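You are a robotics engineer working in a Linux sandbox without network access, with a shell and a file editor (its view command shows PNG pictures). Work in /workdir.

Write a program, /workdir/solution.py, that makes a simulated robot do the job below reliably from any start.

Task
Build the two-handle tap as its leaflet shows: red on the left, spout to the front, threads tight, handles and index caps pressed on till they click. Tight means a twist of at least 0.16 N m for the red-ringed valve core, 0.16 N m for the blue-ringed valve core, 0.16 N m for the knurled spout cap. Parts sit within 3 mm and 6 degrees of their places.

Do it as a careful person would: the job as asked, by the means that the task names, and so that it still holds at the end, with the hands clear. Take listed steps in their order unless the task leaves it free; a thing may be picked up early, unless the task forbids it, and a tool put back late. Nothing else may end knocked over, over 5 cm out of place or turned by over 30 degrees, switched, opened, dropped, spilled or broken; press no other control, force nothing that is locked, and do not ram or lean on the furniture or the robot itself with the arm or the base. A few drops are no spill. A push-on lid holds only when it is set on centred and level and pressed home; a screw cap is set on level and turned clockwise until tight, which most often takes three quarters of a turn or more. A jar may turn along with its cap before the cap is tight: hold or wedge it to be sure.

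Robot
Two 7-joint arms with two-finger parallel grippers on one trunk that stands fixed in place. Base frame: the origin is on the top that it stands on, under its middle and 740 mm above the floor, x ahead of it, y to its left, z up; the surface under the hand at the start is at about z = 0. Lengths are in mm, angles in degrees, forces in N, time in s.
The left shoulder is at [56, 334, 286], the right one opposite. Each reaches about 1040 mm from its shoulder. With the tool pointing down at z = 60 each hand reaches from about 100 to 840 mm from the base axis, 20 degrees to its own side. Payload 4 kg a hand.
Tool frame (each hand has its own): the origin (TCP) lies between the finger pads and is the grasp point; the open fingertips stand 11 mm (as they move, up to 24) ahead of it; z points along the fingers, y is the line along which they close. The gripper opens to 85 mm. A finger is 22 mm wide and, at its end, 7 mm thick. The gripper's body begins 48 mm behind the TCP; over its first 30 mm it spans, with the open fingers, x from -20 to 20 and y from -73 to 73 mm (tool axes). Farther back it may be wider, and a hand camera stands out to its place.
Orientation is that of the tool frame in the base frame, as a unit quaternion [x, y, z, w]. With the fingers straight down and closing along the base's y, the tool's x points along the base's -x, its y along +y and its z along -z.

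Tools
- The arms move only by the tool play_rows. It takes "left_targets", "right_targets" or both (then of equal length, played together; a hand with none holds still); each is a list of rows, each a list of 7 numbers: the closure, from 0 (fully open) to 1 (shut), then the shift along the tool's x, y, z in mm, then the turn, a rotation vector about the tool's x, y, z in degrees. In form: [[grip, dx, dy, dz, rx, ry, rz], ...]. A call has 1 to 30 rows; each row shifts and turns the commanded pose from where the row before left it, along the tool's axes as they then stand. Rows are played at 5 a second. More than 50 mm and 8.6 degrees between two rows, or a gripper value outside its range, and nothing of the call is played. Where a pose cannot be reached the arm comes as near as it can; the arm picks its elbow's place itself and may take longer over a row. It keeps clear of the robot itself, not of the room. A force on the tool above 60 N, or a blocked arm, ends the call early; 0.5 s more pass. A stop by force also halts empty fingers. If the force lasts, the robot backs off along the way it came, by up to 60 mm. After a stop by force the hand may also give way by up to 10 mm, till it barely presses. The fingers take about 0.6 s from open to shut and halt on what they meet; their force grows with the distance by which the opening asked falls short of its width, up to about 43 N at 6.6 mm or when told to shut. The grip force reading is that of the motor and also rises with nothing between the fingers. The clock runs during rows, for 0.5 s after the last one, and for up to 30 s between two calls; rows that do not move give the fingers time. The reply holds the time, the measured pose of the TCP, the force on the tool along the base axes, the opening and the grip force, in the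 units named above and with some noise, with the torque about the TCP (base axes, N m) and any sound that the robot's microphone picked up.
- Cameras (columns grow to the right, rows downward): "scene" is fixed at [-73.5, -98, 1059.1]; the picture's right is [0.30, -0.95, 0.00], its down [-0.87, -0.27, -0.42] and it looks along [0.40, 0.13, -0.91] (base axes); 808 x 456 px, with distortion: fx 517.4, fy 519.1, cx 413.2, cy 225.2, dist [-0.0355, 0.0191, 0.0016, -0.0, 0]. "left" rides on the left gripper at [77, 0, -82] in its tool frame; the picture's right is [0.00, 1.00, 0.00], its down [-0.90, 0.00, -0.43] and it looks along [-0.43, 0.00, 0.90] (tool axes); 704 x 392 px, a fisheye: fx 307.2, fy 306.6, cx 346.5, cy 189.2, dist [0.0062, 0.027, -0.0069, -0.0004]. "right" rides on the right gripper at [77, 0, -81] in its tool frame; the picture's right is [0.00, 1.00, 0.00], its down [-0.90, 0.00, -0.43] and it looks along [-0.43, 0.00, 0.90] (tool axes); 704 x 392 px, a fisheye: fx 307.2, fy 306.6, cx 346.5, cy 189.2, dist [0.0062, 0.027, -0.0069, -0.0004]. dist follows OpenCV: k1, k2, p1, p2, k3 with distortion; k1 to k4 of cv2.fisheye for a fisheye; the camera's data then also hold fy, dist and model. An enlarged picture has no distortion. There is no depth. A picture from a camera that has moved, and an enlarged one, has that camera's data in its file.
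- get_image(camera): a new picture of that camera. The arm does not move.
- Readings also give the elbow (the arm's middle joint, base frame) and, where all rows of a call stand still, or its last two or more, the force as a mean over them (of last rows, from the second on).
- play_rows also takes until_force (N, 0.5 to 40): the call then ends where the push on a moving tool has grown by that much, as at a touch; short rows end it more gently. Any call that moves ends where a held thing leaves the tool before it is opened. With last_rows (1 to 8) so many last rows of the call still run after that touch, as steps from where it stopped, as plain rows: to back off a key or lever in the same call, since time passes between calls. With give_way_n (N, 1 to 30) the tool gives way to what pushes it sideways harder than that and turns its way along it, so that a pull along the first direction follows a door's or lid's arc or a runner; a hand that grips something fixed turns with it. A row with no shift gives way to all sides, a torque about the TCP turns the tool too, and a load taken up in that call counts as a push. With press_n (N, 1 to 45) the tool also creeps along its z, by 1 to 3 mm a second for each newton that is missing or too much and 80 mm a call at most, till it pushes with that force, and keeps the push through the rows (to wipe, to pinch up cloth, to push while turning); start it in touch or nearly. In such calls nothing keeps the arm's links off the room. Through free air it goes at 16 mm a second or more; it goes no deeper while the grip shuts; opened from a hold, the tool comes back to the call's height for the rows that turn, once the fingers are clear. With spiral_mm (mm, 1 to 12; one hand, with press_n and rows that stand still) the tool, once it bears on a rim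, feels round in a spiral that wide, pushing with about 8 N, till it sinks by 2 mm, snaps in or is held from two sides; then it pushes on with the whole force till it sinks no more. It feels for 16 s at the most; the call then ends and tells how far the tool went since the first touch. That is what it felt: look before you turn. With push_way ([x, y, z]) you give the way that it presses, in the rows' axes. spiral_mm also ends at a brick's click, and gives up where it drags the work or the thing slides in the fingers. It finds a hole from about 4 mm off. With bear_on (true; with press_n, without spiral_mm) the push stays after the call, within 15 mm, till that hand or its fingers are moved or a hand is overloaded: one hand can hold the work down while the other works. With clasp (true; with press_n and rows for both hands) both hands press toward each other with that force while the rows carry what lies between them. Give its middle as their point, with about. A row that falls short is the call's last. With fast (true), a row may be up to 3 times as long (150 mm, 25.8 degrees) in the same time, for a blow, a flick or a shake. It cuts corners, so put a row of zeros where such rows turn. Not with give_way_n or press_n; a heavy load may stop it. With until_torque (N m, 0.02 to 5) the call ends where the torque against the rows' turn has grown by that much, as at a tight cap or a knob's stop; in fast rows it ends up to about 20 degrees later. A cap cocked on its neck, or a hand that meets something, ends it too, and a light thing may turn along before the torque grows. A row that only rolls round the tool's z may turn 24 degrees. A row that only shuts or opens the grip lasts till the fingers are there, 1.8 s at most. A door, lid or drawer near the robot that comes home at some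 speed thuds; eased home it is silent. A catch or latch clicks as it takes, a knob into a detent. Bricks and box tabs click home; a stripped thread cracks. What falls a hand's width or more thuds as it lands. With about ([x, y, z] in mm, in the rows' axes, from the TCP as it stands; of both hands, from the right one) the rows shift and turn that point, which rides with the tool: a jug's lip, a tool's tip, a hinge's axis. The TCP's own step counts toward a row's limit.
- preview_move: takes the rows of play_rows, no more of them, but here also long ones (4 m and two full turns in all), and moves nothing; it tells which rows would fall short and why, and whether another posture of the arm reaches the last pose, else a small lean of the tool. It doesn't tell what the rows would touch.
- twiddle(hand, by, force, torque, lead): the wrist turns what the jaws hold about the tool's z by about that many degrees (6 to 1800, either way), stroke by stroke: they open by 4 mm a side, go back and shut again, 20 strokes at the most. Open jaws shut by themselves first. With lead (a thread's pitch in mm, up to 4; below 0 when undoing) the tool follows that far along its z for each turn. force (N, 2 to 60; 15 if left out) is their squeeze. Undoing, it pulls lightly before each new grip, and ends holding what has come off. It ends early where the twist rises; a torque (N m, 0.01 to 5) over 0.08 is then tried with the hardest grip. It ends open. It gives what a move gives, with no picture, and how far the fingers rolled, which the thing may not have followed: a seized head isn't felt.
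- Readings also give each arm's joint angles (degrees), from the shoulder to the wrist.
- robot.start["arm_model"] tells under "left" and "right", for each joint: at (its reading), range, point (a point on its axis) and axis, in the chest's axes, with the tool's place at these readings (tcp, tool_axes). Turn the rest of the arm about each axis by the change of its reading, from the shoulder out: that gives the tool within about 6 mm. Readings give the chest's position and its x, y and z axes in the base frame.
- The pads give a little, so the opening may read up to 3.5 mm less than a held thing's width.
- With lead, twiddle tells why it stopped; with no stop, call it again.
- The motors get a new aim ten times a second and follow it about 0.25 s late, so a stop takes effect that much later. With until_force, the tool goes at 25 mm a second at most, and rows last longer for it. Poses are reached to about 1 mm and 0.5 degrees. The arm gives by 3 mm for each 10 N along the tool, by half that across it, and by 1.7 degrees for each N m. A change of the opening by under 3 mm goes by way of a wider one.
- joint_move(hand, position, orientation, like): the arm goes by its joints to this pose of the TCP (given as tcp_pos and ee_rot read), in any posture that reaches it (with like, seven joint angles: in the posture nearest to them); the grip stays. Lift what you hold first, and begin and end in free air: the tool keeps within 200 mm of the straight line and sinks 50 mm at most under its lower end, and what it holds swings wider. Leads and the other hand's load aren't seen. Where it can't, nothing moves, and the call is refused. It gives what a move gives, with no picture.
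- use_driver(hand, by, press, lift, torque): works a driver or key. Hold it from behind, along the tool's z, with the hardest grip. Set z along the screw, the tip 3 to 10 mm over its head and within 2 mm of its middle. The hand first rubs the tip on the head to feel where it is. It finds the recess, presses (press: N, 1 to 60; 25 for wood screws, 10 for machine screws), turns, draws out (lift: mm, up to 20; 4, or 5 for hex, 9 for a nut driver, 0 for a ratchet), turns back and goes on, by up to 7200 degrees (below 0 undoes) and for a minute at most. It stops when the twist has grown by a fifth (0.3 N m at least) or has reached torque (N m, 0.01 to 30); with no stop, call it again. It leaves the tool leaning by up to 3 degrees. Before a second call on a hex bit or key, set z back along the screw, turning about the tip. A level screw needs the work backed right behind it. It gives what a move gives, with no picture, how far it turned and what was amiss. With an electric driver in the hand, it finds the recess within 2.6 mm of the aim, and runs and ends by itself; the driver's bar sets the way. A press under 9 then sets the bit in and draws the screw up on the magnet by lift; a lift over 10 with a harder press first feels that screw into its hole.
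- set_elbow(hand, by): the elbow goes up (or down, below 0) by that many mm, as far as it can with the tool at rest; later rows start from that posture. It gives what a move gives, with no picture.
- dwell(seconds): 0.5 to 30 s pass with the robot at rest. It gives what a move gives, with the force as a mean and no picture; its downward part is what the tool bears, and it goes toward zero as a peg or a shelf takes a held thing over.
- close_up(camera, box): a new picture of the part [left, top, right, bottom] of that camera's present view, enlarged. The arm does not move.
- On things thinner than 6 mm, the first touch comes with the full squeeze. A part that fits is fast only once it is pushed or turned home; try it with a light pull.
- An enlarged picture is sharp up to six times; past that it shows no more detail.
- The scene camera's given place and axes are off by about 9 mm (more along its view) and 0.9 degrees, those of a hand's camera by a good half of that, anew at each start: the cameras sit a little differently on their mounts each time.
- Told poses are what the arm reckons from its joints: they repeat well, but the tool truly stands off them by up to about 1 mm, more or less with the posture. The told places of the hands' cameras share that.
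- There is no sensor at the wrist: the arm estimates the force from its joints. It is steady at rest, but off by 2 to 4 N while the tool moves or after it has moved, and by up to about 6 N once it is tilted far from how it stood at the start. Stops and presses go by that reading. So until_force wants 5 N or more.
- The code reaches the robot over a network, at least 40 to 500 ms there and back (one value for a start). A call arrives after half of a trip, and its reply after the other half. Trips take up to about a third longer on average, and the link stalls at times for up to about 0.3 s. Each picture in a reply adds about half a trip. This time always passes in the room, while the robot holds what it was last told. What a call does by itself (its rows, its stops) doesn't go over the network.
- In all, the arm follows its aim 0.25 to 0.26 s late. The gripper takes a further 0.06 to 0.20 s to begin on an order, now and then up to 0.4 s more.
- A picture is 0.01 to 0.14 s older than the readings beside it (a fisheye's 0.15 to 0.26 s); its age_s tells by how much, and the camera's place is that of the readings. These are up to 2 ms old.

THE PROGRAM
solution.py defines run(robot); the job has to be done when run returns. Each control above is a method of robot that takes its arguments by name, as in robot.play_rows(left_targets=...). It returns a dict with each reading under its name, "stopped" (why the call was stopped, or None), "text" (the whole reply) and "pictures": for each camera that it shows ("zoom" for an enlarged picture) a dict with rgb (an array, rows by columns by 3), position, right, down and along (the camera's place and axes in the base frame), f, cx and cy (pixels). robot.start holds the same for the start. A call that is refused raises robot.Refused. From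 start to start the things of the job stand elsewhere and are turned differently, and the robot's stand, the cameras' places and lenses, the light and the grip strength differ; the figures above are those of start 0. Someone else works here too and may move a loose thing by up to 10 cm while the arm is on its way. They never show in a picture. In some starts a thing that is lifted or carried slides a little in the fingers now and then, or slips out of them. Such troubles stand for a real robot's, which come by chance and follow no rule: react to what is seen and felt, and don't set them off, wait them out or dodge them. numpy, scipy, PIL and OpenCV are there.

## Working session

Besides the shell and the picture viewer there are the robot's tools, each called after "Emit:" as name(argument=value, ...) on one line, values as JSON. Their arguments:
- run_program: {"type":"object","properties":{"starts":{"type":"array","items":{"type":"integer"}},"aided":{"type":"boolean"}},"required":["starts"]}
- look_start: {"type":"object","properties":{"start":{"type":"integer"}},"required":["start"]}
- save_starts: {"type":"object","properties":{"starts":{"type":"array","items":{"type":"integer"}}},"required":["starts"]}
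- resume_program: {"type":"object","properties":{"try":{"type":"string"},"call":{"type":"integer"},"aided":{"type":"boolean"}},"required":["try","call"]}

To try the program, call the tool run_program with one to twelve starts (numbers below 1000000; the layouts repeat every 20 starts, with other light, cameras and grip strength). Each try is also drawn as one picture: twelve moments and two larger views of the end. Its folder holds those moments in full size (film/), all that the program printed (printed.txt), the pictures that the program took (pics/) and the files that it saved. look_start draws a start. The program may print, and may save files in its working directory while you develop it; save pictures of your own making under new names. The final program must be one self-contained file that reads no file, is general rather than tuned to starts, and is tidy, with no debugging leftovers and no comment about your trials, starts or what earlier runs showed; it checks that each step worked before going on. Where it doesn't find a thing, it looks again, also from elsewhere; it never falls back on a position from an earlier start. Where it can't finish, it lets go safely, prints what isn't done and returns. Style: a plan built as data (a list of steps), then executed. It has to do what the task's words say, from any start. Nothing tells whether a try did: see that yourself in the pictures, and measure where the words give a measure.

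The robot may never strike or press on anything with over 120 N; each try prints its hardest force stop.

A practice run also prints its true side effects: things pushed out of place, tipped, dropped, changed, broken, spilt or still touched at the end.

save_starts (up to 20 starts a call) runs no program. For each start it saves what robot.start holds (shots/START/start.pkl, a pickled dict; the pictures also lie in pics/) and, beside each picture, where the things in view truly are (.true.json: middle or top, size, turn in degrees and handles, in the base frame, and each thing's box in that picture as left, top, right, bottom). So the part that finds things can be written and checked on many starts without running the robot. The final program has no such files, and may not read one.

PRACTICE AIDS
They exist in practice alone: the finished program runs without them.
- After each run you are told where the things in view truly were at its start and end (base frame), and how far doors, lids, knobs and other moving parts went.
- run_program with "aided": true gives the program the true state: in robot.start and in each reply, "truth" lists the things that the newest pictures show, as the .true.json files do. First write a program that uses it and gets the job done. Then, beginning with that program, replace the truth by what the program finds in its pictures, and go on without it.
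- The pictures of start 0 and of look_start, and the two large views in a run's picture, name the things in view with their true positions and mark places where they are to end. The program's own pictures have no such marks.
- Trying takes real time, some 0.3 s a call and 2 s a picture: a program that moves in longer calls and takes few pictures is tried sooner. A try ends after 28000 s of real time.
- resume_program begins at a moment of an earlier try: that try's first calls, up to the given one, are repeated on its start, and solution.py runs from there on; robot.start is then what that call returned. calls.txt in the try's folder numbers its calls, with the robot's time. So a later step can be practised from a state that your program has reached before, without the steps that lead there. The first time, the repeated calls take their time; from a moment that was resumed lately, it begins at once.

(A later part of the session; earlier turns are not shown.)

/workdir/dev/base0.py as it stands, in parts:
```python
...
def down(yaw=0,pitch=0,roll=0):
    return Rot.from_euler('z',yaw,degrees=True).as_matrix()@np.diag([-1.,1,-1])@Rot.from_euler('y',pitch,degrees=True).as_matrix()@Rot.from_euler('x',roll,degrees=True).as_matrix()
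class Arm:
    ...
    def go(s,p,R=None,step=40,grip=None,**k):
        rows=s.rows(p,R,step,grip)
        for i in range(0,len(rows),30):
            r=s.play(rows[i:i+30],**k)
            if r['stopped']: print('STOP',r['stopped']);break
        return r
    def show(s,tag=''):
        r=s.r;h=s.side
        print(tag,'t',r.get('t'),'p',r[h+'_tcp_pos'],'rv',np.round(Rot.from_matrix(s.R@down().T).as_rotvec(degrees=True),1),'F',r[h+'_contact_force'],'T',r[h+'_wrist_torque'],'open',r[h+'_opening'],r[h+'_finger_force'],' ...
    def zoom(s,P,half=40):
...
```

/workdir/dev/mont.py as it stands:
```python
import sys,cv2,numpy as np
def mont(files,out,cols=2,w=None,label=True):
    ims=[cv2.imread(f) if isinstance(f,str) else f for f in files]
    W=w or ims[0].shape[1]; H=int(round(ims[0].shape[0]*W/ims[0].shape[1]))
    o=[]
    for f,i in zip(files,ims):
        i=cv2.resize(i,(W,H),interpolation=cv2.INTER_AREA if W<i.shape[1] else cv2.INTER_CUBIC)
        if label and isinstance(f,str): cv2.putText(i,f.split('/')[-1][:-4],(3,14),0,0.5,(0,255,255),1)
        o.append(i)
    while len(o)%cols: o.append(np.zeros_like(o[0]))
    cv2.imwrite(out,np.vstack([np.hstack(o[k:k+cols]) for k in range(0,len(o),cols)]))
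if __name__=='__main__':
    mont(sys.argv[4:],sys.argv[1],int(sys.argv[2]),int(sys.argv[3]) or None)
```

```bash
cd /workdir; cut -c1-900 runs/003_start0/printed.txt; ls runs/003_start0/pics
```

```text
[{'name': 'valve seat', 'centre': [195.0, 223.0, 7.0], 'size': [22.0, 21.0, 14.0], 'yaw': 28.0, 'tilt': 0, 'foot_top_z': [0.0, 14.0]}, {'name': 'chrome shroud', 'centre': [295.0, 173.0, 22.0], 'size': [44.0, 44.0, 44.0], 'yaw': -102.0, 'tilt': 0, 'foot_top_z': [0.0, 44.0]}, {'name': 'valve seat', 'centre': [397.0, -365.0, 7.0], 'size': [22.0, 21.0, 14.0], 'yaw': 7.0, 'tilt': 0, 'foot_top_z': [0.0, 14.0]}, {'name': 'chrome shroud', 'centre': [340.0, -359.0, 22.0], 'size': [44.0, 44.0, 44.0], 'yaw': -21.0, 'tilt': 0, 'foot_top_z': [0.0, 44.0]}, {'name': 'slide ring', 'centre': [445.0, 195.0, 10.0], 'size': [34.0, 32.0, 5.0], 'yaw': -85.0, 'tilt': 0, 'foot_top_z': [7.0, 12.0]}, {'name': 'swivel spout', 'centre': [441.0, -204.0, 40.0], 'size': [34.0, 151.0, 79.0], 'yaw': 2.0, 'tilt': 0, 'foot_top_z': [0.0, 79.0]}, {'name': 'red-ringed valve core', 'centre': [284.0, 275.0, 23.0], 'size': [30.
['Refused', 'start']
go t 1.5 p [349.8, -70.0, 149.6] rv [-0.1 -0.1  0. ] F [-0.6, 0.9, -0.2] T [-0.03, -0.04, -0.01] open 85.1 0.1 q [34.0, 23.0, -10.4, 110.6, 5.7, 46.8, 132.6] stop None
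1.1684784889221191
{'stopped': None, 'text': ['t', ':', ' '], 't': 1.5, 'left_tcp_pos': [477.4, 331.1, 366.3], 'left_ee_rot': [-0.001, 1.0, 0.0, 0.0], 'left_contact_force': [0.3, 0.8, -1.8], 'left_wrist_torque': [-0.09, 0.03, -0.03], 'left_opening': 85.1, 'left_finger_force': 0.1, 'left_joint angles': [-42.3, 27.2, -69.2, 77.5, 25.3, 91.9, 156.2], 'left_elbow': [192.0, 463.0, 663.2], 'right_tcp_pos': [349.8, -70.0, 149.6], 'right_ee_rot': [0.0, 1.0, -0.001, 0.001], 'right_contact_force': [-0.6, 0.9, -0.2], 'right_wrist_torque': [-0.03, -0.04, -0.01], 'right_opening': 85.1, 'right_finger_force': 0.1, 'right_joint angles': [34.0, 23.0, -10.4, 110.6, 5.7, 46.8, 132.6], 'right_elbow': [198.0, -243.0, 674.0], "right joints allow a turn about the tool's z of": [360.0, -100.0], 'chest position': [0.0, 0.0, 285.8], 'chest axes': [[1.0, 0.0, 0.0], [0.0, 1.0, 0.0], [0.0, 0.0, 1.0]], 'truth': [{'name': 'valve seat', 
t: 1.5
left_tcp_pos: [477.4, 331.1, 366.3]
left_ee_rot: [-0.001, 1.0, 0.0, 0.0]
left_contact_force: [0.3, 0.8, -1.8]
left_wrist_torque: [-0.09, 0.03, -0.03]
left_opening: 85.1
left_finger_force: 0.1
left_joint angles: [-42.3, 27.2, -69.2, 77.5, 25.3, 91.9, 156.2]
left_elbow: [192.0, 463.0, 663.2]
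right_tcp_pos: [349.8, -70.0, 149.6]
right_ee_rot: [0.0, 1.0, -0.001, 0.001]
right_contact_force: [-0.6, 0.9, -0.2]
right_wrist_torque: [-0.03, -0.04, -0.01]
right_opening: 85.1
right_finger_force: 0.1
right_joint angles: [34.0, 23.0, -10.4, 110.6, 5.7, 46.8, 132.6]
right_elbow: [198.0, -243.0, 674.0]
right joints allow a turn about the tool's z of: [360.0, -100.0]
chest position: [0.0, 0.0, 285.8]
chest axes: [[1.0, 0.0, 0.0], [0.0, 1.0, 0.0], [0.0, 0.0, 1.0]]
zero t 2.6 p [349.9, -70.3, 150.4] rv [ 0.  -0.2  0. ] F [-0.6, 0.8, -0.4] T [-0.04, -0.12, -0.03] open 85.1 0.1 q [34.0, 22.9, -10.4, 110.7, 5.7, 46.8, 132.6] stop None
zero t 3.6 p [349.9, -70.3, 150.2] rv [ 0.  -0.1  0. ] F [-0.5, 1.1, -0.1] T [-0.06, -0.04, -0.03] open 85.1 0.0 q [34.0, 22.9, -10.4, 110.7, 5.7, 46.8, 132.6] stop None
zero t 4.7 p [349.9, -70.3, 150.3] rv [ 0.  -0.1  0. ] F [-0.6, 1.2, -0.1] T [-0.09, -0.05, -0.05] open 85.1 0.0 q [34.0, 22.9, -10.4, 110.7, 5.7, 46.8, 132.6] stop None
fix t 5.8 p [349.9, -70.3, 150.3] rv [ 0.  -0.1  0. ] F [-0.4, 1.3, -0.1] T [-0.1, -0.04, -0.02] open 85.1 0.1 q [34.0, 22.9, -10.4, 110.7, 5.7, 46.8, 132.6] stop None
fix t 6.8 p [350.5, -69.5, 149.4] rv [-0.2  0.3  0. ] F [-1.0, 0.8, -0.5] T [-0.23, -0.19, 0.01] open 85.1 0.1 q [33.8, 23.3, -10.5, 110.0, 5.5, 47.5, 132.9] stop None
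fix t 7.8 p [349.3, -69.9, 149.6] rv [ 0.  -0.2  0.1] F [0.3, 1.3, -0.4] T [-0.27, 0.09, 0.05] open 85.1 0.1 q [34.0, 22.9, -10.4, 110.7, 5.7, 46.7, 132.5] stop None
0.3 t 8.9 p [349.5, -70.0, 149.6] rv [ 0.  -0.1  0. ] F [0.1, 1.5, 0.2] T [-0.24, 0.09, 0.03] open 85.1 0.0 q [34.0, 22.9, -10.4, 110.7, 5.7, 46.8, 132.5] stop None
0.3 t 10.0 p [349.4, -70.0, 149.6] rv [ 0.  -0.1  0. ] F [0.2, 1.1, 0.3] T [-0.2, 0.14, 0.01] open 85.1 0.1 q [34.0, 22.9, -10.4, 110.7, 5.7, 46.8, 132.5] stop None
0.3 t 11.0 p [349.5, -70.0, 149.6] rv [ 0.  -0.1  0. ] F [-0.2, 1.0, 0.3] T [-0.19, 0.08, 0.02] open 85.1 0.0 q [34.0, 22.9, -10.4, 110.7, 5.7, 46.8, 132.5] stop None
0.3 t 12.1 p [348.4, -70.2, 149.6] rv [ 0.  -0.1  0. ] F [-0.8, 1.0, 1.0] T [-0.18, -0.05, -0.12] open 85.1 0.1 q [34.0, 22.8, -10.5, 110.9, 5.7, 46.7, 132.4] stop None
0.3 t 13.1 p [348.5, -70.2, 149.6] rv [ 0.  -0.1  0. ] F [-0.7, 0.5, 0.8] T [-0.16, -0.07, -0.15] open 85.1 0.1 q [34.0, 22.8, -10.5, 110.9, 5.7, 46.7, 132.4] stop None
dict_keys(['stopped', 'text', '5.49 times; it has an f, cx and cy of its own', 'truth', 'pictures']) 5.49 times; it has an f, cx and cy of its own 1.451714277267456
dict_keys(['stopped', 'text', 'taken', 'truth', 'pictures']) taken 1.4643454551696777
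g0.2 t 15.5 p [348.5, -70.2, 149.6] rv [ 0.  -0.1  0. ] F [-0.4, 0.3, 0.8] T [-0.1, -0.09, -0.17] open 68.0 0.0 q [34.0, 22.8, -10.5, 110.9, 5.7, 46.7, 132.4] stop None
g0.4 t 16.8 p [348.5, -70.2, 149.6] rv [ 0.  -0.1  0. ] F [-0.6, 0.1, 0.6] T [-0.09, -0.13, -0.17] open 51.2 0.0 q [34.0, 22.8, -10.5, 110.9, 5.7, 46.7, 132.4] stop None
g0.5 t 18.5 p [348.5, -70.2, 149.5] rv [ 0.  -0.1  0. ] F [-0.8, 0.0, 0.4] T [-0.09, -0.17, -0.18] open 42.0 0.0 q [34.0, 22.9, -10.5, 110.9, 5.7, 46.7, 132.4] stop None
g0.6 t 19.8 p [348.4, -70.3, 150.7] rv [ 0.  -0.1  0. ] F [-1.3, -0.1, 0.5] T [0.09, -0.22, -0.07] open 33.9 0.0 q [34.0, 22.7, -10.5, 110.8, 5.7, 46.8, 132.4] stop None
g0.7 t 21.6 p [348.3, -70.3, 150.5] rv [ 0.  -0.1  0. ] F [-1.3, -0.2, 0.1] T [0.15, -0.24, -0.09] open 25.2 0.2 q [34.0, 22.8, -10.5, 110.8, 5.7, 46.8, 132.4] stop None
g0.8 t 22.9 p [348.3, -70.3, 150.6] rv [ 0.  -0.1  0. ] F [-1.2, -0.3, 0.3] T [0.15, -0.23, -0.03] open 17.1 0.1 q [34.0, 22.8, -10.5, 110.8, 5.7, 46.8, 132.4] stop None
g0.9 t 24.6 p [348.4, -70.3, 150.6] rv [ 0.  -0.1  0. ] F [-1.2, -0.1, 0.3] T [0.16, -0.2, -0.05] open 8.4 0.1 q [34.0, 22.8, -10.5, 110.8, 5.7, 46.8, 132.4] stop None
g1.0 t 25.9 p [348.3, -70.3, 150.5] rv [ 0.  -0.1  0. ] F [-1.1, 0.1, 0.2] T [0.13, -0.17, -0.08] open 0.0 29.6 q [34.0, 22.8, -10.5, 110.8, 5.7, 46.8, 132.4] stop None
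{'stopped': None, 'text': 'right hand would fall short: row 2 (row 2: joint 6, 7 at its end (1 is at the shoulder); short by 1.0 mm and 56.0 degrees; another posture of the arm reaches the last pose)', 'right hand would fall short': 'row 2 (row 2: joint 6, 7 at its end (1 is at the shoulder); short by 1.0 mm and 56.0 degrees; another posture of the arm reaches the last pose)', 'truth': [{'name': 'valve seat', 'centre': [195.0, 223.0, 7.0], 'size': [22.0, 21.0, 14.0], 'yaw': 28.0, 'tilt': 0, 'foot_top_z': [0.0, 14.0]}, {'name': 'chrome shroud', 'centre': [295.0, 173.0, 22.0], 'size': [44.0, 44.0, 44.0], 'yaw': -102.0, 'tilt': 0, 'foot_top_z': [0.0, 44.0]}, {'name': 'valve seat', 'centre': [397.0, -365.0, 7.0], 'size': [22.0, 21.0, 14.0], 'yaw': 7.0, 'tilt': 0, 'foot_top_z': [0.0, 14.0]}, {'name': 'chrome shroud', 'centre': [340.0, -359.0, 22.0], 'size': [44.0, 44.0, 44.0], 'yaw': -21.0, '
yaw90 t 30.1 p [349.8, -69.4, 150.8] rv [ 0.1 -0.3 89.9] F [-0.4, 1.7, -0.5] T [-0.15, 0.02, -0.1] open 85.1 0.1 q [-5.0, 50.4, -80.8, 109.5, 53.8, 70.5, 175.0] stop None
1.8172836303710938 [378.1, -368.0, 559.1]
yaw170 t 31.9 p [348.7, -70.1, 149.5] rv [ 4.000e-01 -1.000e-01  1.134e+02] F [-1.5, 1.0, 0.8] T [-0.15, -0.11, -0.15] open 85.1 0.0 q [4.2, 87.8, -120.5, 109.7, 76.4, 117.3, 175.5] stop None
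1.8619446754455566 [480.0, -313.9, 308.1]
yaw90 t 33.4 p [349.8, -70.5, 149.8] rv [-0.5 -0.1 90.2] F [-1.8, -0.4, -1.0] T [-0.1, -0.2, -0.17] open 85.1 0.1 q [-0.6, 77.6, -108.9, 109.5, 71.8, 103.5, 157.1] stop None
0.8674769401550293 [469.2, -348.0, 381.8]
yaw0 t 36.6 p [350.1, -70.1, 150.3] rv [-0.1  0.3 -0.2] F [-1.5, 2.6, -0.4] T [-0.47, 0.01, -0.2] open 85.1 0.1 q [-4.9, 62.7, -93.6, 109.0, 62.7, 84.5, 76.2] stop None
2.019897937774658 [428.8, -374.1, 485.1]
yaw-90 t 39.9 p [350.0, -69.8, 150.5] rv [  0.1  -0.1 -89.8] F [-1.4, 1.0, -1.0] T [-0.26, 0.08, -0.06] open 85.1 0.0 q [-4.3, 48.1, -77.8, 109.3, 51.6, 68.3, -2.5] stop None
2.364842176437378 [367.0, -364.0, 571.0]
yaw-170 t 43.0 p [349.8, -69.8, 150.6] rv [   0.3    0.5 -170. ] F [-2.2, 0.2, -1.1] T [-0.13, -0.48, -0.12] open 85.1 0.2 q [2.1, 35.2, -58.6, 109.8, 36.5, 55.6, -67.7] stop None
1.836751937866211 [298.0, -330.0, 633.0]
yaw-90 t 46.0 p [349.6, -69.6, 149.2] rv [  0.    0.  -89.9] F [-0.6, 0.9, 0.5] T [-0.07, 0.19, -0.11] open 85.1 0.1 q [-4.2, 48.5, -78.0, 109.3, 51.9, 68.5, -2.9] stop None
2.5158090591430664 [368.9, -363.0, 570.0]
yaw0 t 49.3 p [350.2, -70.1, 150.4] rv [-0.2  0.2  0. ] F [-0.8, 1.4, 0.2] T [-0.22, 0.03, 0.05] open 85.1 0.1 q [-4.7, 62.8, -93.7, 108.9, 62.8, 84.8, 76.2] stop None
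2.0774776935577393 [429.1, -373.0, 484.2]
000_left.json
000_left.png
000_right.json
000_right.png
000_scene.json
000_scene.png
015_zoom.json
015_zoom.png
016_right.json
016_right.png
020_right.json
020_right.png
023_right.json
023_right.png
027_right.json
027_right.png
030_right.json
030_right.png
```

```bash
cd /workdir
cat dev/base0.py > solution.py; cat >> solution.py <<'EOF'
def run(robot):
    a=Arm(robot,'right');b=Arm(robot,'left')
    def side(a,P,yaw,half,d=190):
        u=np.array([np.cos(np.radians(yaw)),np.sin(np.radians(yaw)),0])
        p=np.array([P[0],P[1],150])-u*d
        a.go(p,down(yaw,-40));a.show('side')
        a.zoom(P,half)
    def top(a,P,yaw,half,h=60):
        R=down(yaw,10)
        p=np.array([P[0],P[1],P[2]+h+100])-R@np.array([77,0,-82])
        a.go([*a.p[:2],max(a.p[2],150)]);a.go([*p[:2],max(p[2],150)],R);a.go(p,R);a.show('top')
        a.zoom(P,half)
    L=[([397,-365,7],20),([340,-359,22],35),([246,-360,8],20),([367,-263,12],35),([268,-101,23],30)]
    for P,h in L: side(a,P,-90,h)
    side(a,[441,-204,40],-10,50)
    side(a,[362,0,50],0,80,150)
    a.zoom([362,0,75],45);a.zoom([362,-75,50],35)
    for P,h in L: top(a,P,-60,h)
    top(a,[441,-204,40],0,50,90)
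    top(a,[362,-75,60],-60,25,80)
    top(a,[362,0,100],-60,25,60)
    a.go([350,-300,250],down(-90))
    for P,h in [([445,195,10],35),([349,245,10],25)]:
        side(b,P,-10,h,150)
        top(b,P,-10,h)
EOF
```

```text
(no output)
```

Emit:
run_program(starts=[0,20], aided=true)

```text
start 0: the program ran to its end; ended at 81 s after 61 calls; force stops 0; side effects: none; picture: runs/004_start0/film.png
truly, at the start (base frame, mm): valve seat middle [195.0, 223.0, 7.0], turned 28.0 degrees; chrome shroud middle [295.0, 173.0, 22.0], turned -102.0 degrees; valve seat middle [397.0, -365.0, 7.0], turned 7.0 degrees; chrome shroud middle [340.0, -359.0, 22.0], turned -21.0 degrees; slide ring middle [445.0, 195.0, 10.0], turned -85.0 degrees; swivel spout middle [441.0, -204.0, 40.0], turned 2.0 degrees; red-ringed valve core middle [284.0, 275.0, 23.0], turned -145.0 degrees; red-ringed cross handle middle [477.0, 278.0, 12.0], turned -92.0 degrees; red index cap middle [179.0, 286.0, 8.0], turned -51.0 degrees; blue-ringed valve core middle [268.0, -101.0, 23.0], turned -110.0 degrees; blue-ringed cross handle middle [367.0, -263.0, 12.0], turned -96.0 degrees; blue index cap middle [246.0, -360.0, 8.0], turned -115.0 degrees; knurled spout cap middle [349.0, 245.0, 10.0], turned -82.0 degrees; two-handle tap leaflet middle [598.0, 2.0, 133.0], turned -89.0 degrees; ring rest middle [445.0, 195.0, 4.0], turned -85.0 degrees
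truly, at the end (base frame, mm): valve seat middle [195.0, 223.0, 7.0], turned 28.0 degrees; chrome shroud middle [295.0, 173.0, 22.0], turned -102.0 degrees; valve seat middle [397.0, -365.0, 7.0], turned 7.0 degrees; chrome shroud middle [340.0, -359.0, 22.0], turned -21.0 degrees; slide ring middle [445.0, 195.0, 10.0], turned -85.0 degrees; swivel spout middle [441.0, -204.0, 40.0], turned 2.0 degrees; red-ringed valve core middle [284.0, 275.0, 23.0], turned -145.0 degrees; red-ringed cross handle middle [477.0, 278.0, 12.0], turned -92.0 degrees; red index cap middle [179.0, 286.0, 8.0], turned -51.0 degrees; blue-ringed valve core middle [268.0, -101.0, 23.0], turned -110.0 degrees; blue-ringed cross handle middle [367.0, -263.0, 12.0], turned -96.0 degrees; blue index cap middle [246.0, -360.0, 8.0], turned -115.0 degrees; knurled spout cap middle [349.0, 245.0, 10.0], turned -82.0 degrees; ring rest middle [445.0, 195.0, 4.0], turned -85.0 degrees; two-handle tap leaflet middle [598.0, 2.0, 133.0], turned -89.0 degrees
4, 20.5] stop None
side t 18.3 p [212.0, 0.9, 149.8] rv [ -0.1 -40.1  -0.2] F [1.8, -0.2, 1.7] T [-0.08, 0.3, 0.07] open 85.1 0.0 q [85.8, 27.5, -16.1, 125.0, 59.7, 57.3, 32.2] stop None
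top t 27.5 p [428.4, -418.5, 73.8] rv [  5.2   9.  -60.1] F [-1.5, 1.7, -0.7] T [-0.16, 0.13, -0.14] open 85.1 0.0 q [-29.8, 35.3, -15.4, 110.2, 2.9, 42.8, 134.0] stop None
top t 32.0 p [370.1, -412.1, 86.9] rv [  5.2   9.4 -59.8] F [-1.8, 1.3, 0.8] T [-0.17, -0.13, -0.13] open 85.1 0.1 q [-32.8, 29.0, -15.8, 119.9, 1.6, 39.9, 137.1] stop None
top t 36.6 p [275.9, -412.7, 73.9] rv [  5.2   9.5 -59.6] F [-2.0, 2.1, 0.2] T [-0.34, -0.02, -0.21] open 85.1 0.1 q [-40.4, 24.4, -15.6, 135.6, 1.8, 29.5, 144.2] stop None
top t 41.5 p [397.9, -316.4, 77.5] rv [  5.6   9.6 -59.7] F [0.1, 1.7, 0.4] T [-0.26, 0.23, -0.1] open 85.1 0.1 q [-19.9, 31.3, -19.4, 119.2, 1.7, 36.6, 121.4] stop None
top t 47.0 p [299.5, -154.2, 88.9] rv [  5.3   9.3 -60. ] F [-0.5, 1.4, -0.4] T [0.05, -0.03, -0.14] open 85.1 0.0 q [6.6, 24.4, -24.3, 131.1, -0.6, 26.7, 91.5] stop None
top t 52.3 p [502.5, -203.3, 136.8] rv [-0.3 10.   0. ] F [-0.6, 1.0, 0.4] T [-0.15, -0.05, -0.27] open 85.1 0.0 q [-5.3, 42.1, -33.8, 86.7, 19.8, 67.6, 147.7] stop None
top t 57.4 p [393.2, -127.8, 144.8] rv [  4.9   9.1 -60. ] F [-1.4, 0.8, -0.6] T [-0.14, -0.28, -0.03] open 85.1 0.0 q [5.6, 26.2, -24.1, 110.2, 0.6, 46.4, 92.0] stop None
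top t 61.3 p [393.3, -54.1, 166.1] rv [  5.2   9.3 -60.1] F [-0.5, 2.5, -0.8] T [-0.39, 0.02, -0.17] open 85.1 0.0 q [15.2, 27.9, -24.4, 102.1, 1.5, 51.1, 82.0] stop None
STOP stopped in row 3 (left hand): the arm was blocked (upper arm on something outside); the commanded pose is now the measured one
side t 66.3 p [447.7, 312.7, 330.1] rv [ 0.2 -6.1 -1.5] F [-0.1, 0.1, -0.7] T [-0.11, 0.03, 0.04] open 85.1 0.0 q [-55.2, 26.5, -85.6, 94.0, 30.0, 79.4, 148.3] stop stopped in row 3 (left hand): the arm was blocked (upper arm on something outside); the commanded pose is now the measured one
top t 72.1 p [505.9, 184.3, 76.2] rv [  0.7   9.9 -10. ] F [-0.5, -1.9, -1.6] T [0.39, 0.1, 0.0] open 85.1 0.0 q [-13.2, 58.9, -59.0, 87.4, 46.1, 72.1, 135.7] stop None
side t 75.7 p [336.4, 232.2, 117.7] rv [ -1.5 -17.9  -9.7] F [0.7, 0.4, -4.0] T [-0.22, -0.18, -0.12] open 85.1 0.1 q [-28.7, 23.1, -66.0, 144.7, 76.5, 28.5, 87.1] stop None
top t 80.5 p [408.5, 234.5, 76.3] rv [  0.9  10.1 -10.1] F [-0.7, -1.6, -2.7] T [0.13, -0.03, 0.23] open 85.1 0.1 q [-24.7, 54.1, -65.4, 109.4, 49.6, 64.9, 126.7] stop None

start 20: the program ran to its end; ended at 72 s after 61 calls; force stops 0; side effects: none; picture: runs/004_start20/film.png
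truly, at the start (base frame, mm): valve seat middle [195.0, 223.0, 7.0], turned 28.0 degrees; chrome shroud middle [295.0, 173.0, 22.0], turned -102.0 degrees; valve seat middle [397.0, -365.0, 7.0], turned 7.0 degrees; chrome shroud middle [340.0, -359.0, 22.0], turned -21.0 degrees; slide ring middle [445.0, 195.0, 10.0], turned -85.0 degrees; swivel spout middle [441.0, -204.0, 40.0], turned 2.0 degrees; red-ringed valve core middle [284.0, 275.0, 23.0], turned -145.0 degrees; red-ringed cross handle middle [477.0, 278.0, 12.0], turned -92.0 degrees; red index cap middle [179.0, 286.0, 8.0], turned -51.0 degrees; blue-ringed valve core middle [268.0, -101.0, 23.0], turned -110.0 degrees; blue-ringed cross handle middle [367.0, -263.0, 12.0], turned -96.0 degrees; blue index cap middle [246.0, -360.0, 8.0], turned -115.0 degrees; knurled spout cap middle [349.0, 245.0, 10.0], turned -82.0 degrees; two-handle tap leaflet middle [598.0, 2.0, 133.0], turned -89.0 degrees; ring rest middle [445.0, 195.0, 4.0], turned -85.0 degrees
truly, at the end (base frame, mm): valve seat middle [195.0, 223.0, 7.0], turned 28.0 degrees; chrome shroud middle [295.0, 173.0, 22.0], turned -102.0 degrees; valve seat middle [397.0, -365.0, 7.0], turned 7.0 degrees; chrome shroud middle [340.0, -359.0, 22.0], turned -21.0 degrees; slide ring middle [445.0, 195.0, 10.0], turned -85.0 degrees; swivel spout middle [441.0, -204.0, 40.0], turned 2.0 degrees; red-ringed valve core middle [284.0, 275.0, 23.0], turned -145.0 degrees; red-ringed cross handle middle [477.0, 278.0, 12.0], turned -92.0 degrees; red index cap middle [179.0, 286.0, 8.0], turned -51.0 degrees; blue-ringed valve core middle [268.0, -101.0, 23.0], turned -110.0 degrees; blue-ringed cross handle middle [367.0, -263.0, 12.0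], turned -96.0 degrees; blue index cap middle [246.0, -360.0, 8.0], turned -115.0 degrees; knurled spout cap middle [349.0, 245.0, 10.0], turned -82.0 degrees; ring rest middle [445.0, 195.0, 4.0], turned -85.0 degrees; two-handle tap leaflet middle [598.0, 2.0, 133.0], turned -89.0 degrees
.0, -0.5] T [-0.02, 0.07, 0.03] open 85.3 0.0 q [65.9, 59.7, -14.8, 53.0, 21.8, 107.9, 11.6] stop None
side t 13.4 p [253.1, -159.9, 149.5] rv [ -4.5 -40.  -13. ] F [2.5, 0.0, 1.1] T [-0.06, 0.35, 0.0] open 85.3 0.0 q [62.2, 21.4, -34.7, 145.1, 63.7, 57.6, 14.5] stop None
side t 15.4 p [212.5, 0.6, 149.4] rv [ -0.6 -39.8   0. ] F [0.7, -2.1, 1.7] T [0.31, 0.03, 0.24] open 85.3 0.0 q [70.6, 31.8, -36.6, 124.2, 64.7, 67.0, 27.4] stop None
top t 23.5 p [427.9, -420.0, 72.7] rv [  5.    9.1 -59.7] F [-0.5, -1.3, 0.4] T [0.25, -0.05, 0.1] open 85.3 0.0 q [-40.6, 38.8, -31.6, 109.7, 17.5, 44.6, 120.5] stop None
top t 27.3 p [370.9, -411.8, 87.1] rv [  5.4   9.4 -59.6] F [0.8, -0.9, 1.0] T [0.1, -0.04, 0.09] open 85.3 0.1 q [-45.8, 32.7, -34.0, 119.2, 15.7, 41.4, 122.6] stop None
top t 31.3 p [276.6, -413.4, 74.0] rv [  5.3   9.4 -59.6] F [-0.2, -0.6, 2.1] T [0.1, 0.02, 0.1] open 85.3 0.0 q [-53.9, 27.7, -33.2, 135.1, 16.9, 30.8, 127.7] stop None
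top t 35.5 p [397.4, -316.5, 77.9] rv [  5.3   9.3 -60. ] F [0.5, -0.3, 0.9] T [0.02, 0.19, 0.22] open 85.3 0.1 q [-30.6, 34.7, -35.1, 119.0, 16.9, 38.0, 105.6] stop None
top t 40.3 p [298.7, -154.3, 88.6] rv [  5.    9.2 -59.6] F [-0.2, 0.2, 0.6] T [-0.03, -0.05, 0.21] open 85.3 0.2 q [-2.8, 27.3, -37.1, 130.8, 13.1, 27.4, 77.5] stop None
top t 44.9 p [502.7, -203.5, 136.6] rv [ 0.1  9.9 -0.2] F [-0.4, 0.4, 1.5] T [0.04, -0.07, 0.12] open 85.3 0.1 q [-13.0, 47.2, -49.2, 86.5, 30.8, 71.3, 138.5] stop None
top t 49.4 p [391.9, -127.1, 146.1] rv [  5.    9.2 -59.6] F [0.6, -0.7, -0.1] T [0.24, -0.04, 0.15] open 85.3 0.1 q [-5.4, 29.7, -40.3, 109.9, 11.8, 47.2, 81.1] stop None
top t 52.7 p [392.7, -53.6, 166.5] rv [  5.4   8.8 -59.6] F [0.5, 0.7, 0.8] T [-0.04, 0.02, -0.01] open 85.3 0.0 q [5.5, 31.1, -39.6, 102.1, 12.2, 51.5, 72.3] stop None
side t 59.3 p [345.1, 252.9, 203.2] rv [ -2.3 -26.5  -6.4] F [0.7, 0.8, -1.4] T [-0.17, -0.05, 0.22] open 85.3 0.1 q [136.9, 17.8, 137.9, 144.9, -37.2, 26.1, -143.3] stop None
top t 65.0 p [505.7, 185.1, 76.3] rv [  0.9  10.  -10. ] F [-1.0, 0.6, -1.2] T [-0.19, -0.1, 0.04] open 85.3 0.1 q [46.0, 52.4, 52.1, 90.1, -40.6, 69.7, -153.5] stop None
side t 67.4 p [344.9, 229.6, 115.8] rv [ -1.4 -16.3  -9.9] F [-0.1, -0.2, -1.8] T [-0.08, -0.17, 0.11] open 85.3 0.0 q [69.0, 15.8, 56.2, 145.0, -51.1, 14.6, -137.3] stop None
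top t 71.6 p [410.1, 235.1, 76.0] rv [ 0.8  9.6 -9.8] F [-1.4, 0.3, -0.6] T [-0.02, -0.22, -0.03] open 85.3 0.0 q [49.8, 43.3, 54.1, 112.4, -39.4, 57.2, -144.6] stop None
```

```bash
cd /workdir; ls runs; P=runs/004_start0/pics; F=($P/*zoom.png); python3 dev/mont.py dev/a.png 2 0 ${F[@]:0:8};  python3 dev/mont.py dev/b.png 3 640 ${F[@]:8:12}
```

```text
002_start0
003_start0
004_start0
004_start20
```

View /workdir/dev/a.png

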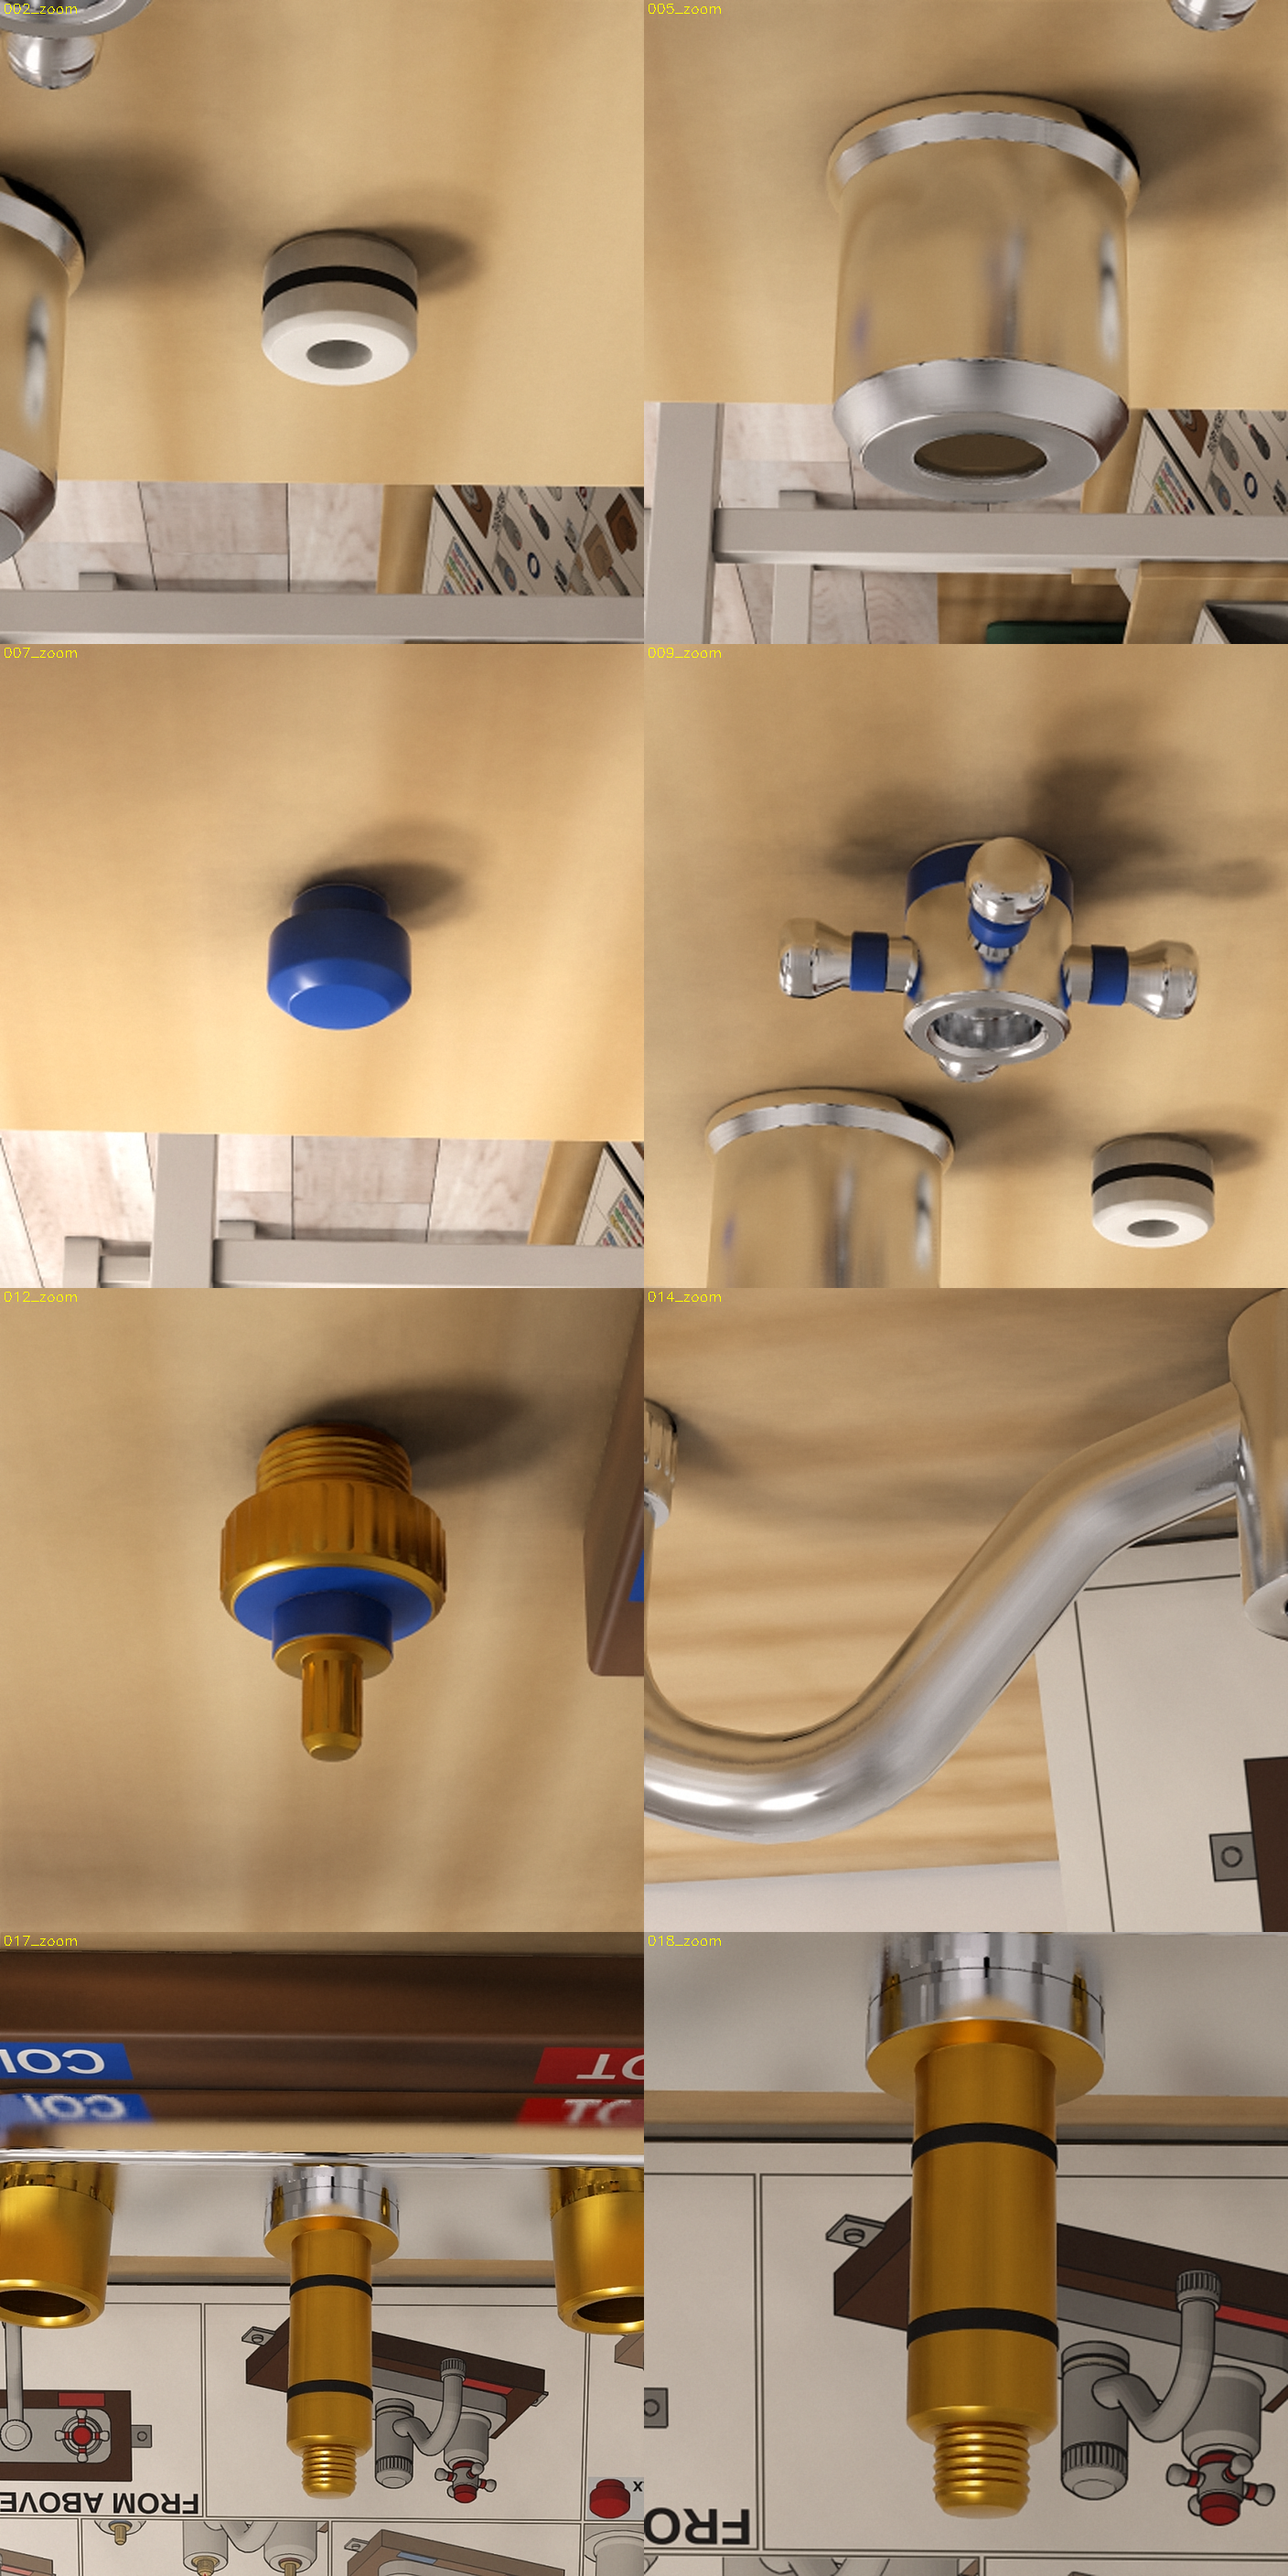

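View /workdir/dev/b.png

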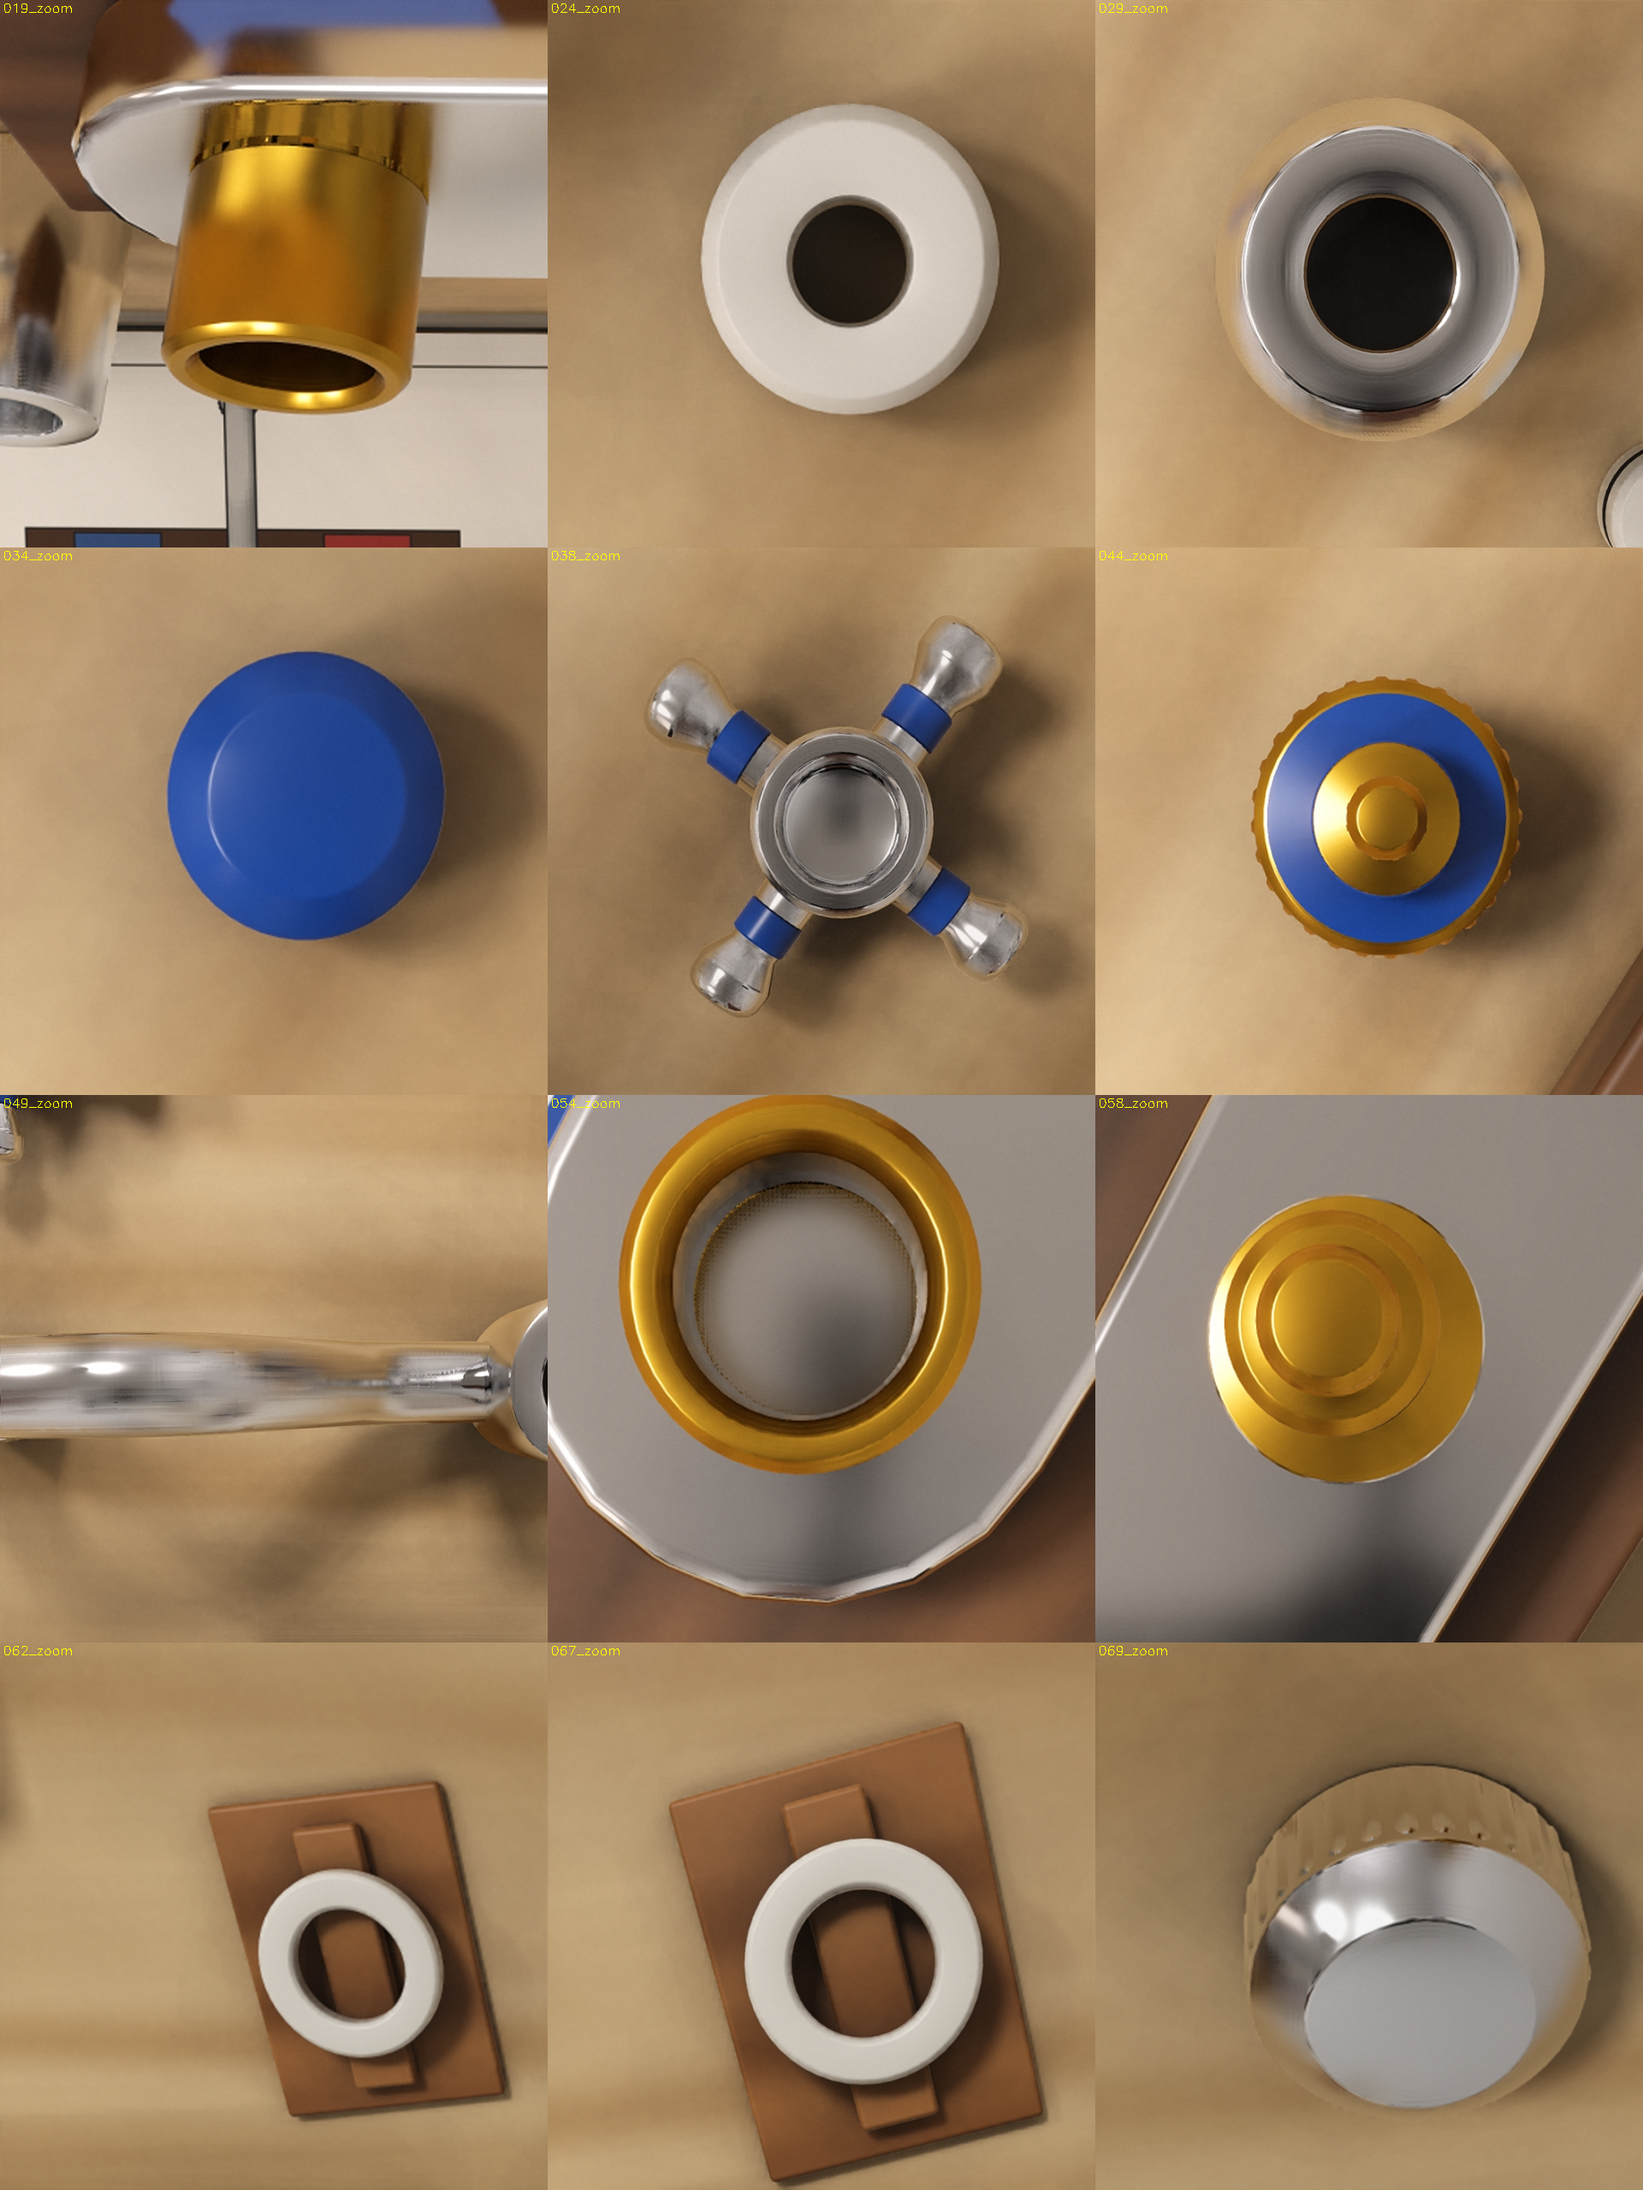

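Emit:
save_starts(starts=[20,21,22,23,24,25,26,27,28,29,30,31,32,33,34,35,36,37,38,39])

```text
shots/20: start.pkl, pics/000_scene.true.json, pics/000_right.true.json, pics/000_left.true.json
shots/21: start.pkl, pics/000_scene.true.json, pics/000_right.true.json, pics/000_left.true.json
shots/22: start.pkl, pics/000_scene.true.json, pics/000_right.true.json, pics/000_left.true.json
shots/23: start.pkl, pics/000_scene.true.json, pics/000_right.true.json, pics/000_left.true.json
shots/24: start.pkl, pics/000_scene.true.json, pics/000_right.true.json, pics/000_left.true.json
shots/25: start.pkl, pics/000_scene.true.json, pics/000_right.true.json, pics/000_left.true.json
shots/26: start.pkl, pics/000_scene.true.json, pics/000_right.true.json, pics/000_left.true.json
shots/27: start.pkl, pics/000_scene.true.json, pics/000_right.true.json, pics/000_left.true.json
shots/28: start.pkl, pics/000_scene.true.json, pics/000_right.true.json, pics/000_left.true.json
shots/29: start.pkl, pics/000_scene.true.json, pics/000_right.true.json, pics/000_left.true.json
shots/30: start.pkl, pics/000_scene.true.json, pics/000_right.true.json, pics/000_left.true.json
shots/31: start.pkl, pics/000_scene.true.json, pics/000_right.true.json, pics/000_left.true.json
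shots/32: start.pkl, pics/000_scene.true.json, pics/000_right.true.json, pics/000_left.true.json
shots/33: start.pkl, pics/000_scene.true.json, pics/000_right.true.json, pics/000_left.true.json
shots/34: start.pkl, pics/000_scene.true.json, pics/000_right.true.json, pics/000_left.true.json
shots/35: start.pkl, pics/000_scene.true.json, pics/000_right.true.json, pics/000_left.true.json
shots/36: start.pkl, pics/000_scene.true.json, pics/000_right.true.json, pics/000_left.true.json
shots/37: start.pkl, pics/000_scene.true.json, pics/000_right.true.json, pics/000_left.true.json
shots/38: start.pkl, pics/000_scene.true.json, pics/000_right.true.json, pics/000_left.true.json
shots/39: start.pkl, pics/000_scene.true.json, pics/000_right.true.json, pics/000_left.true.json
```

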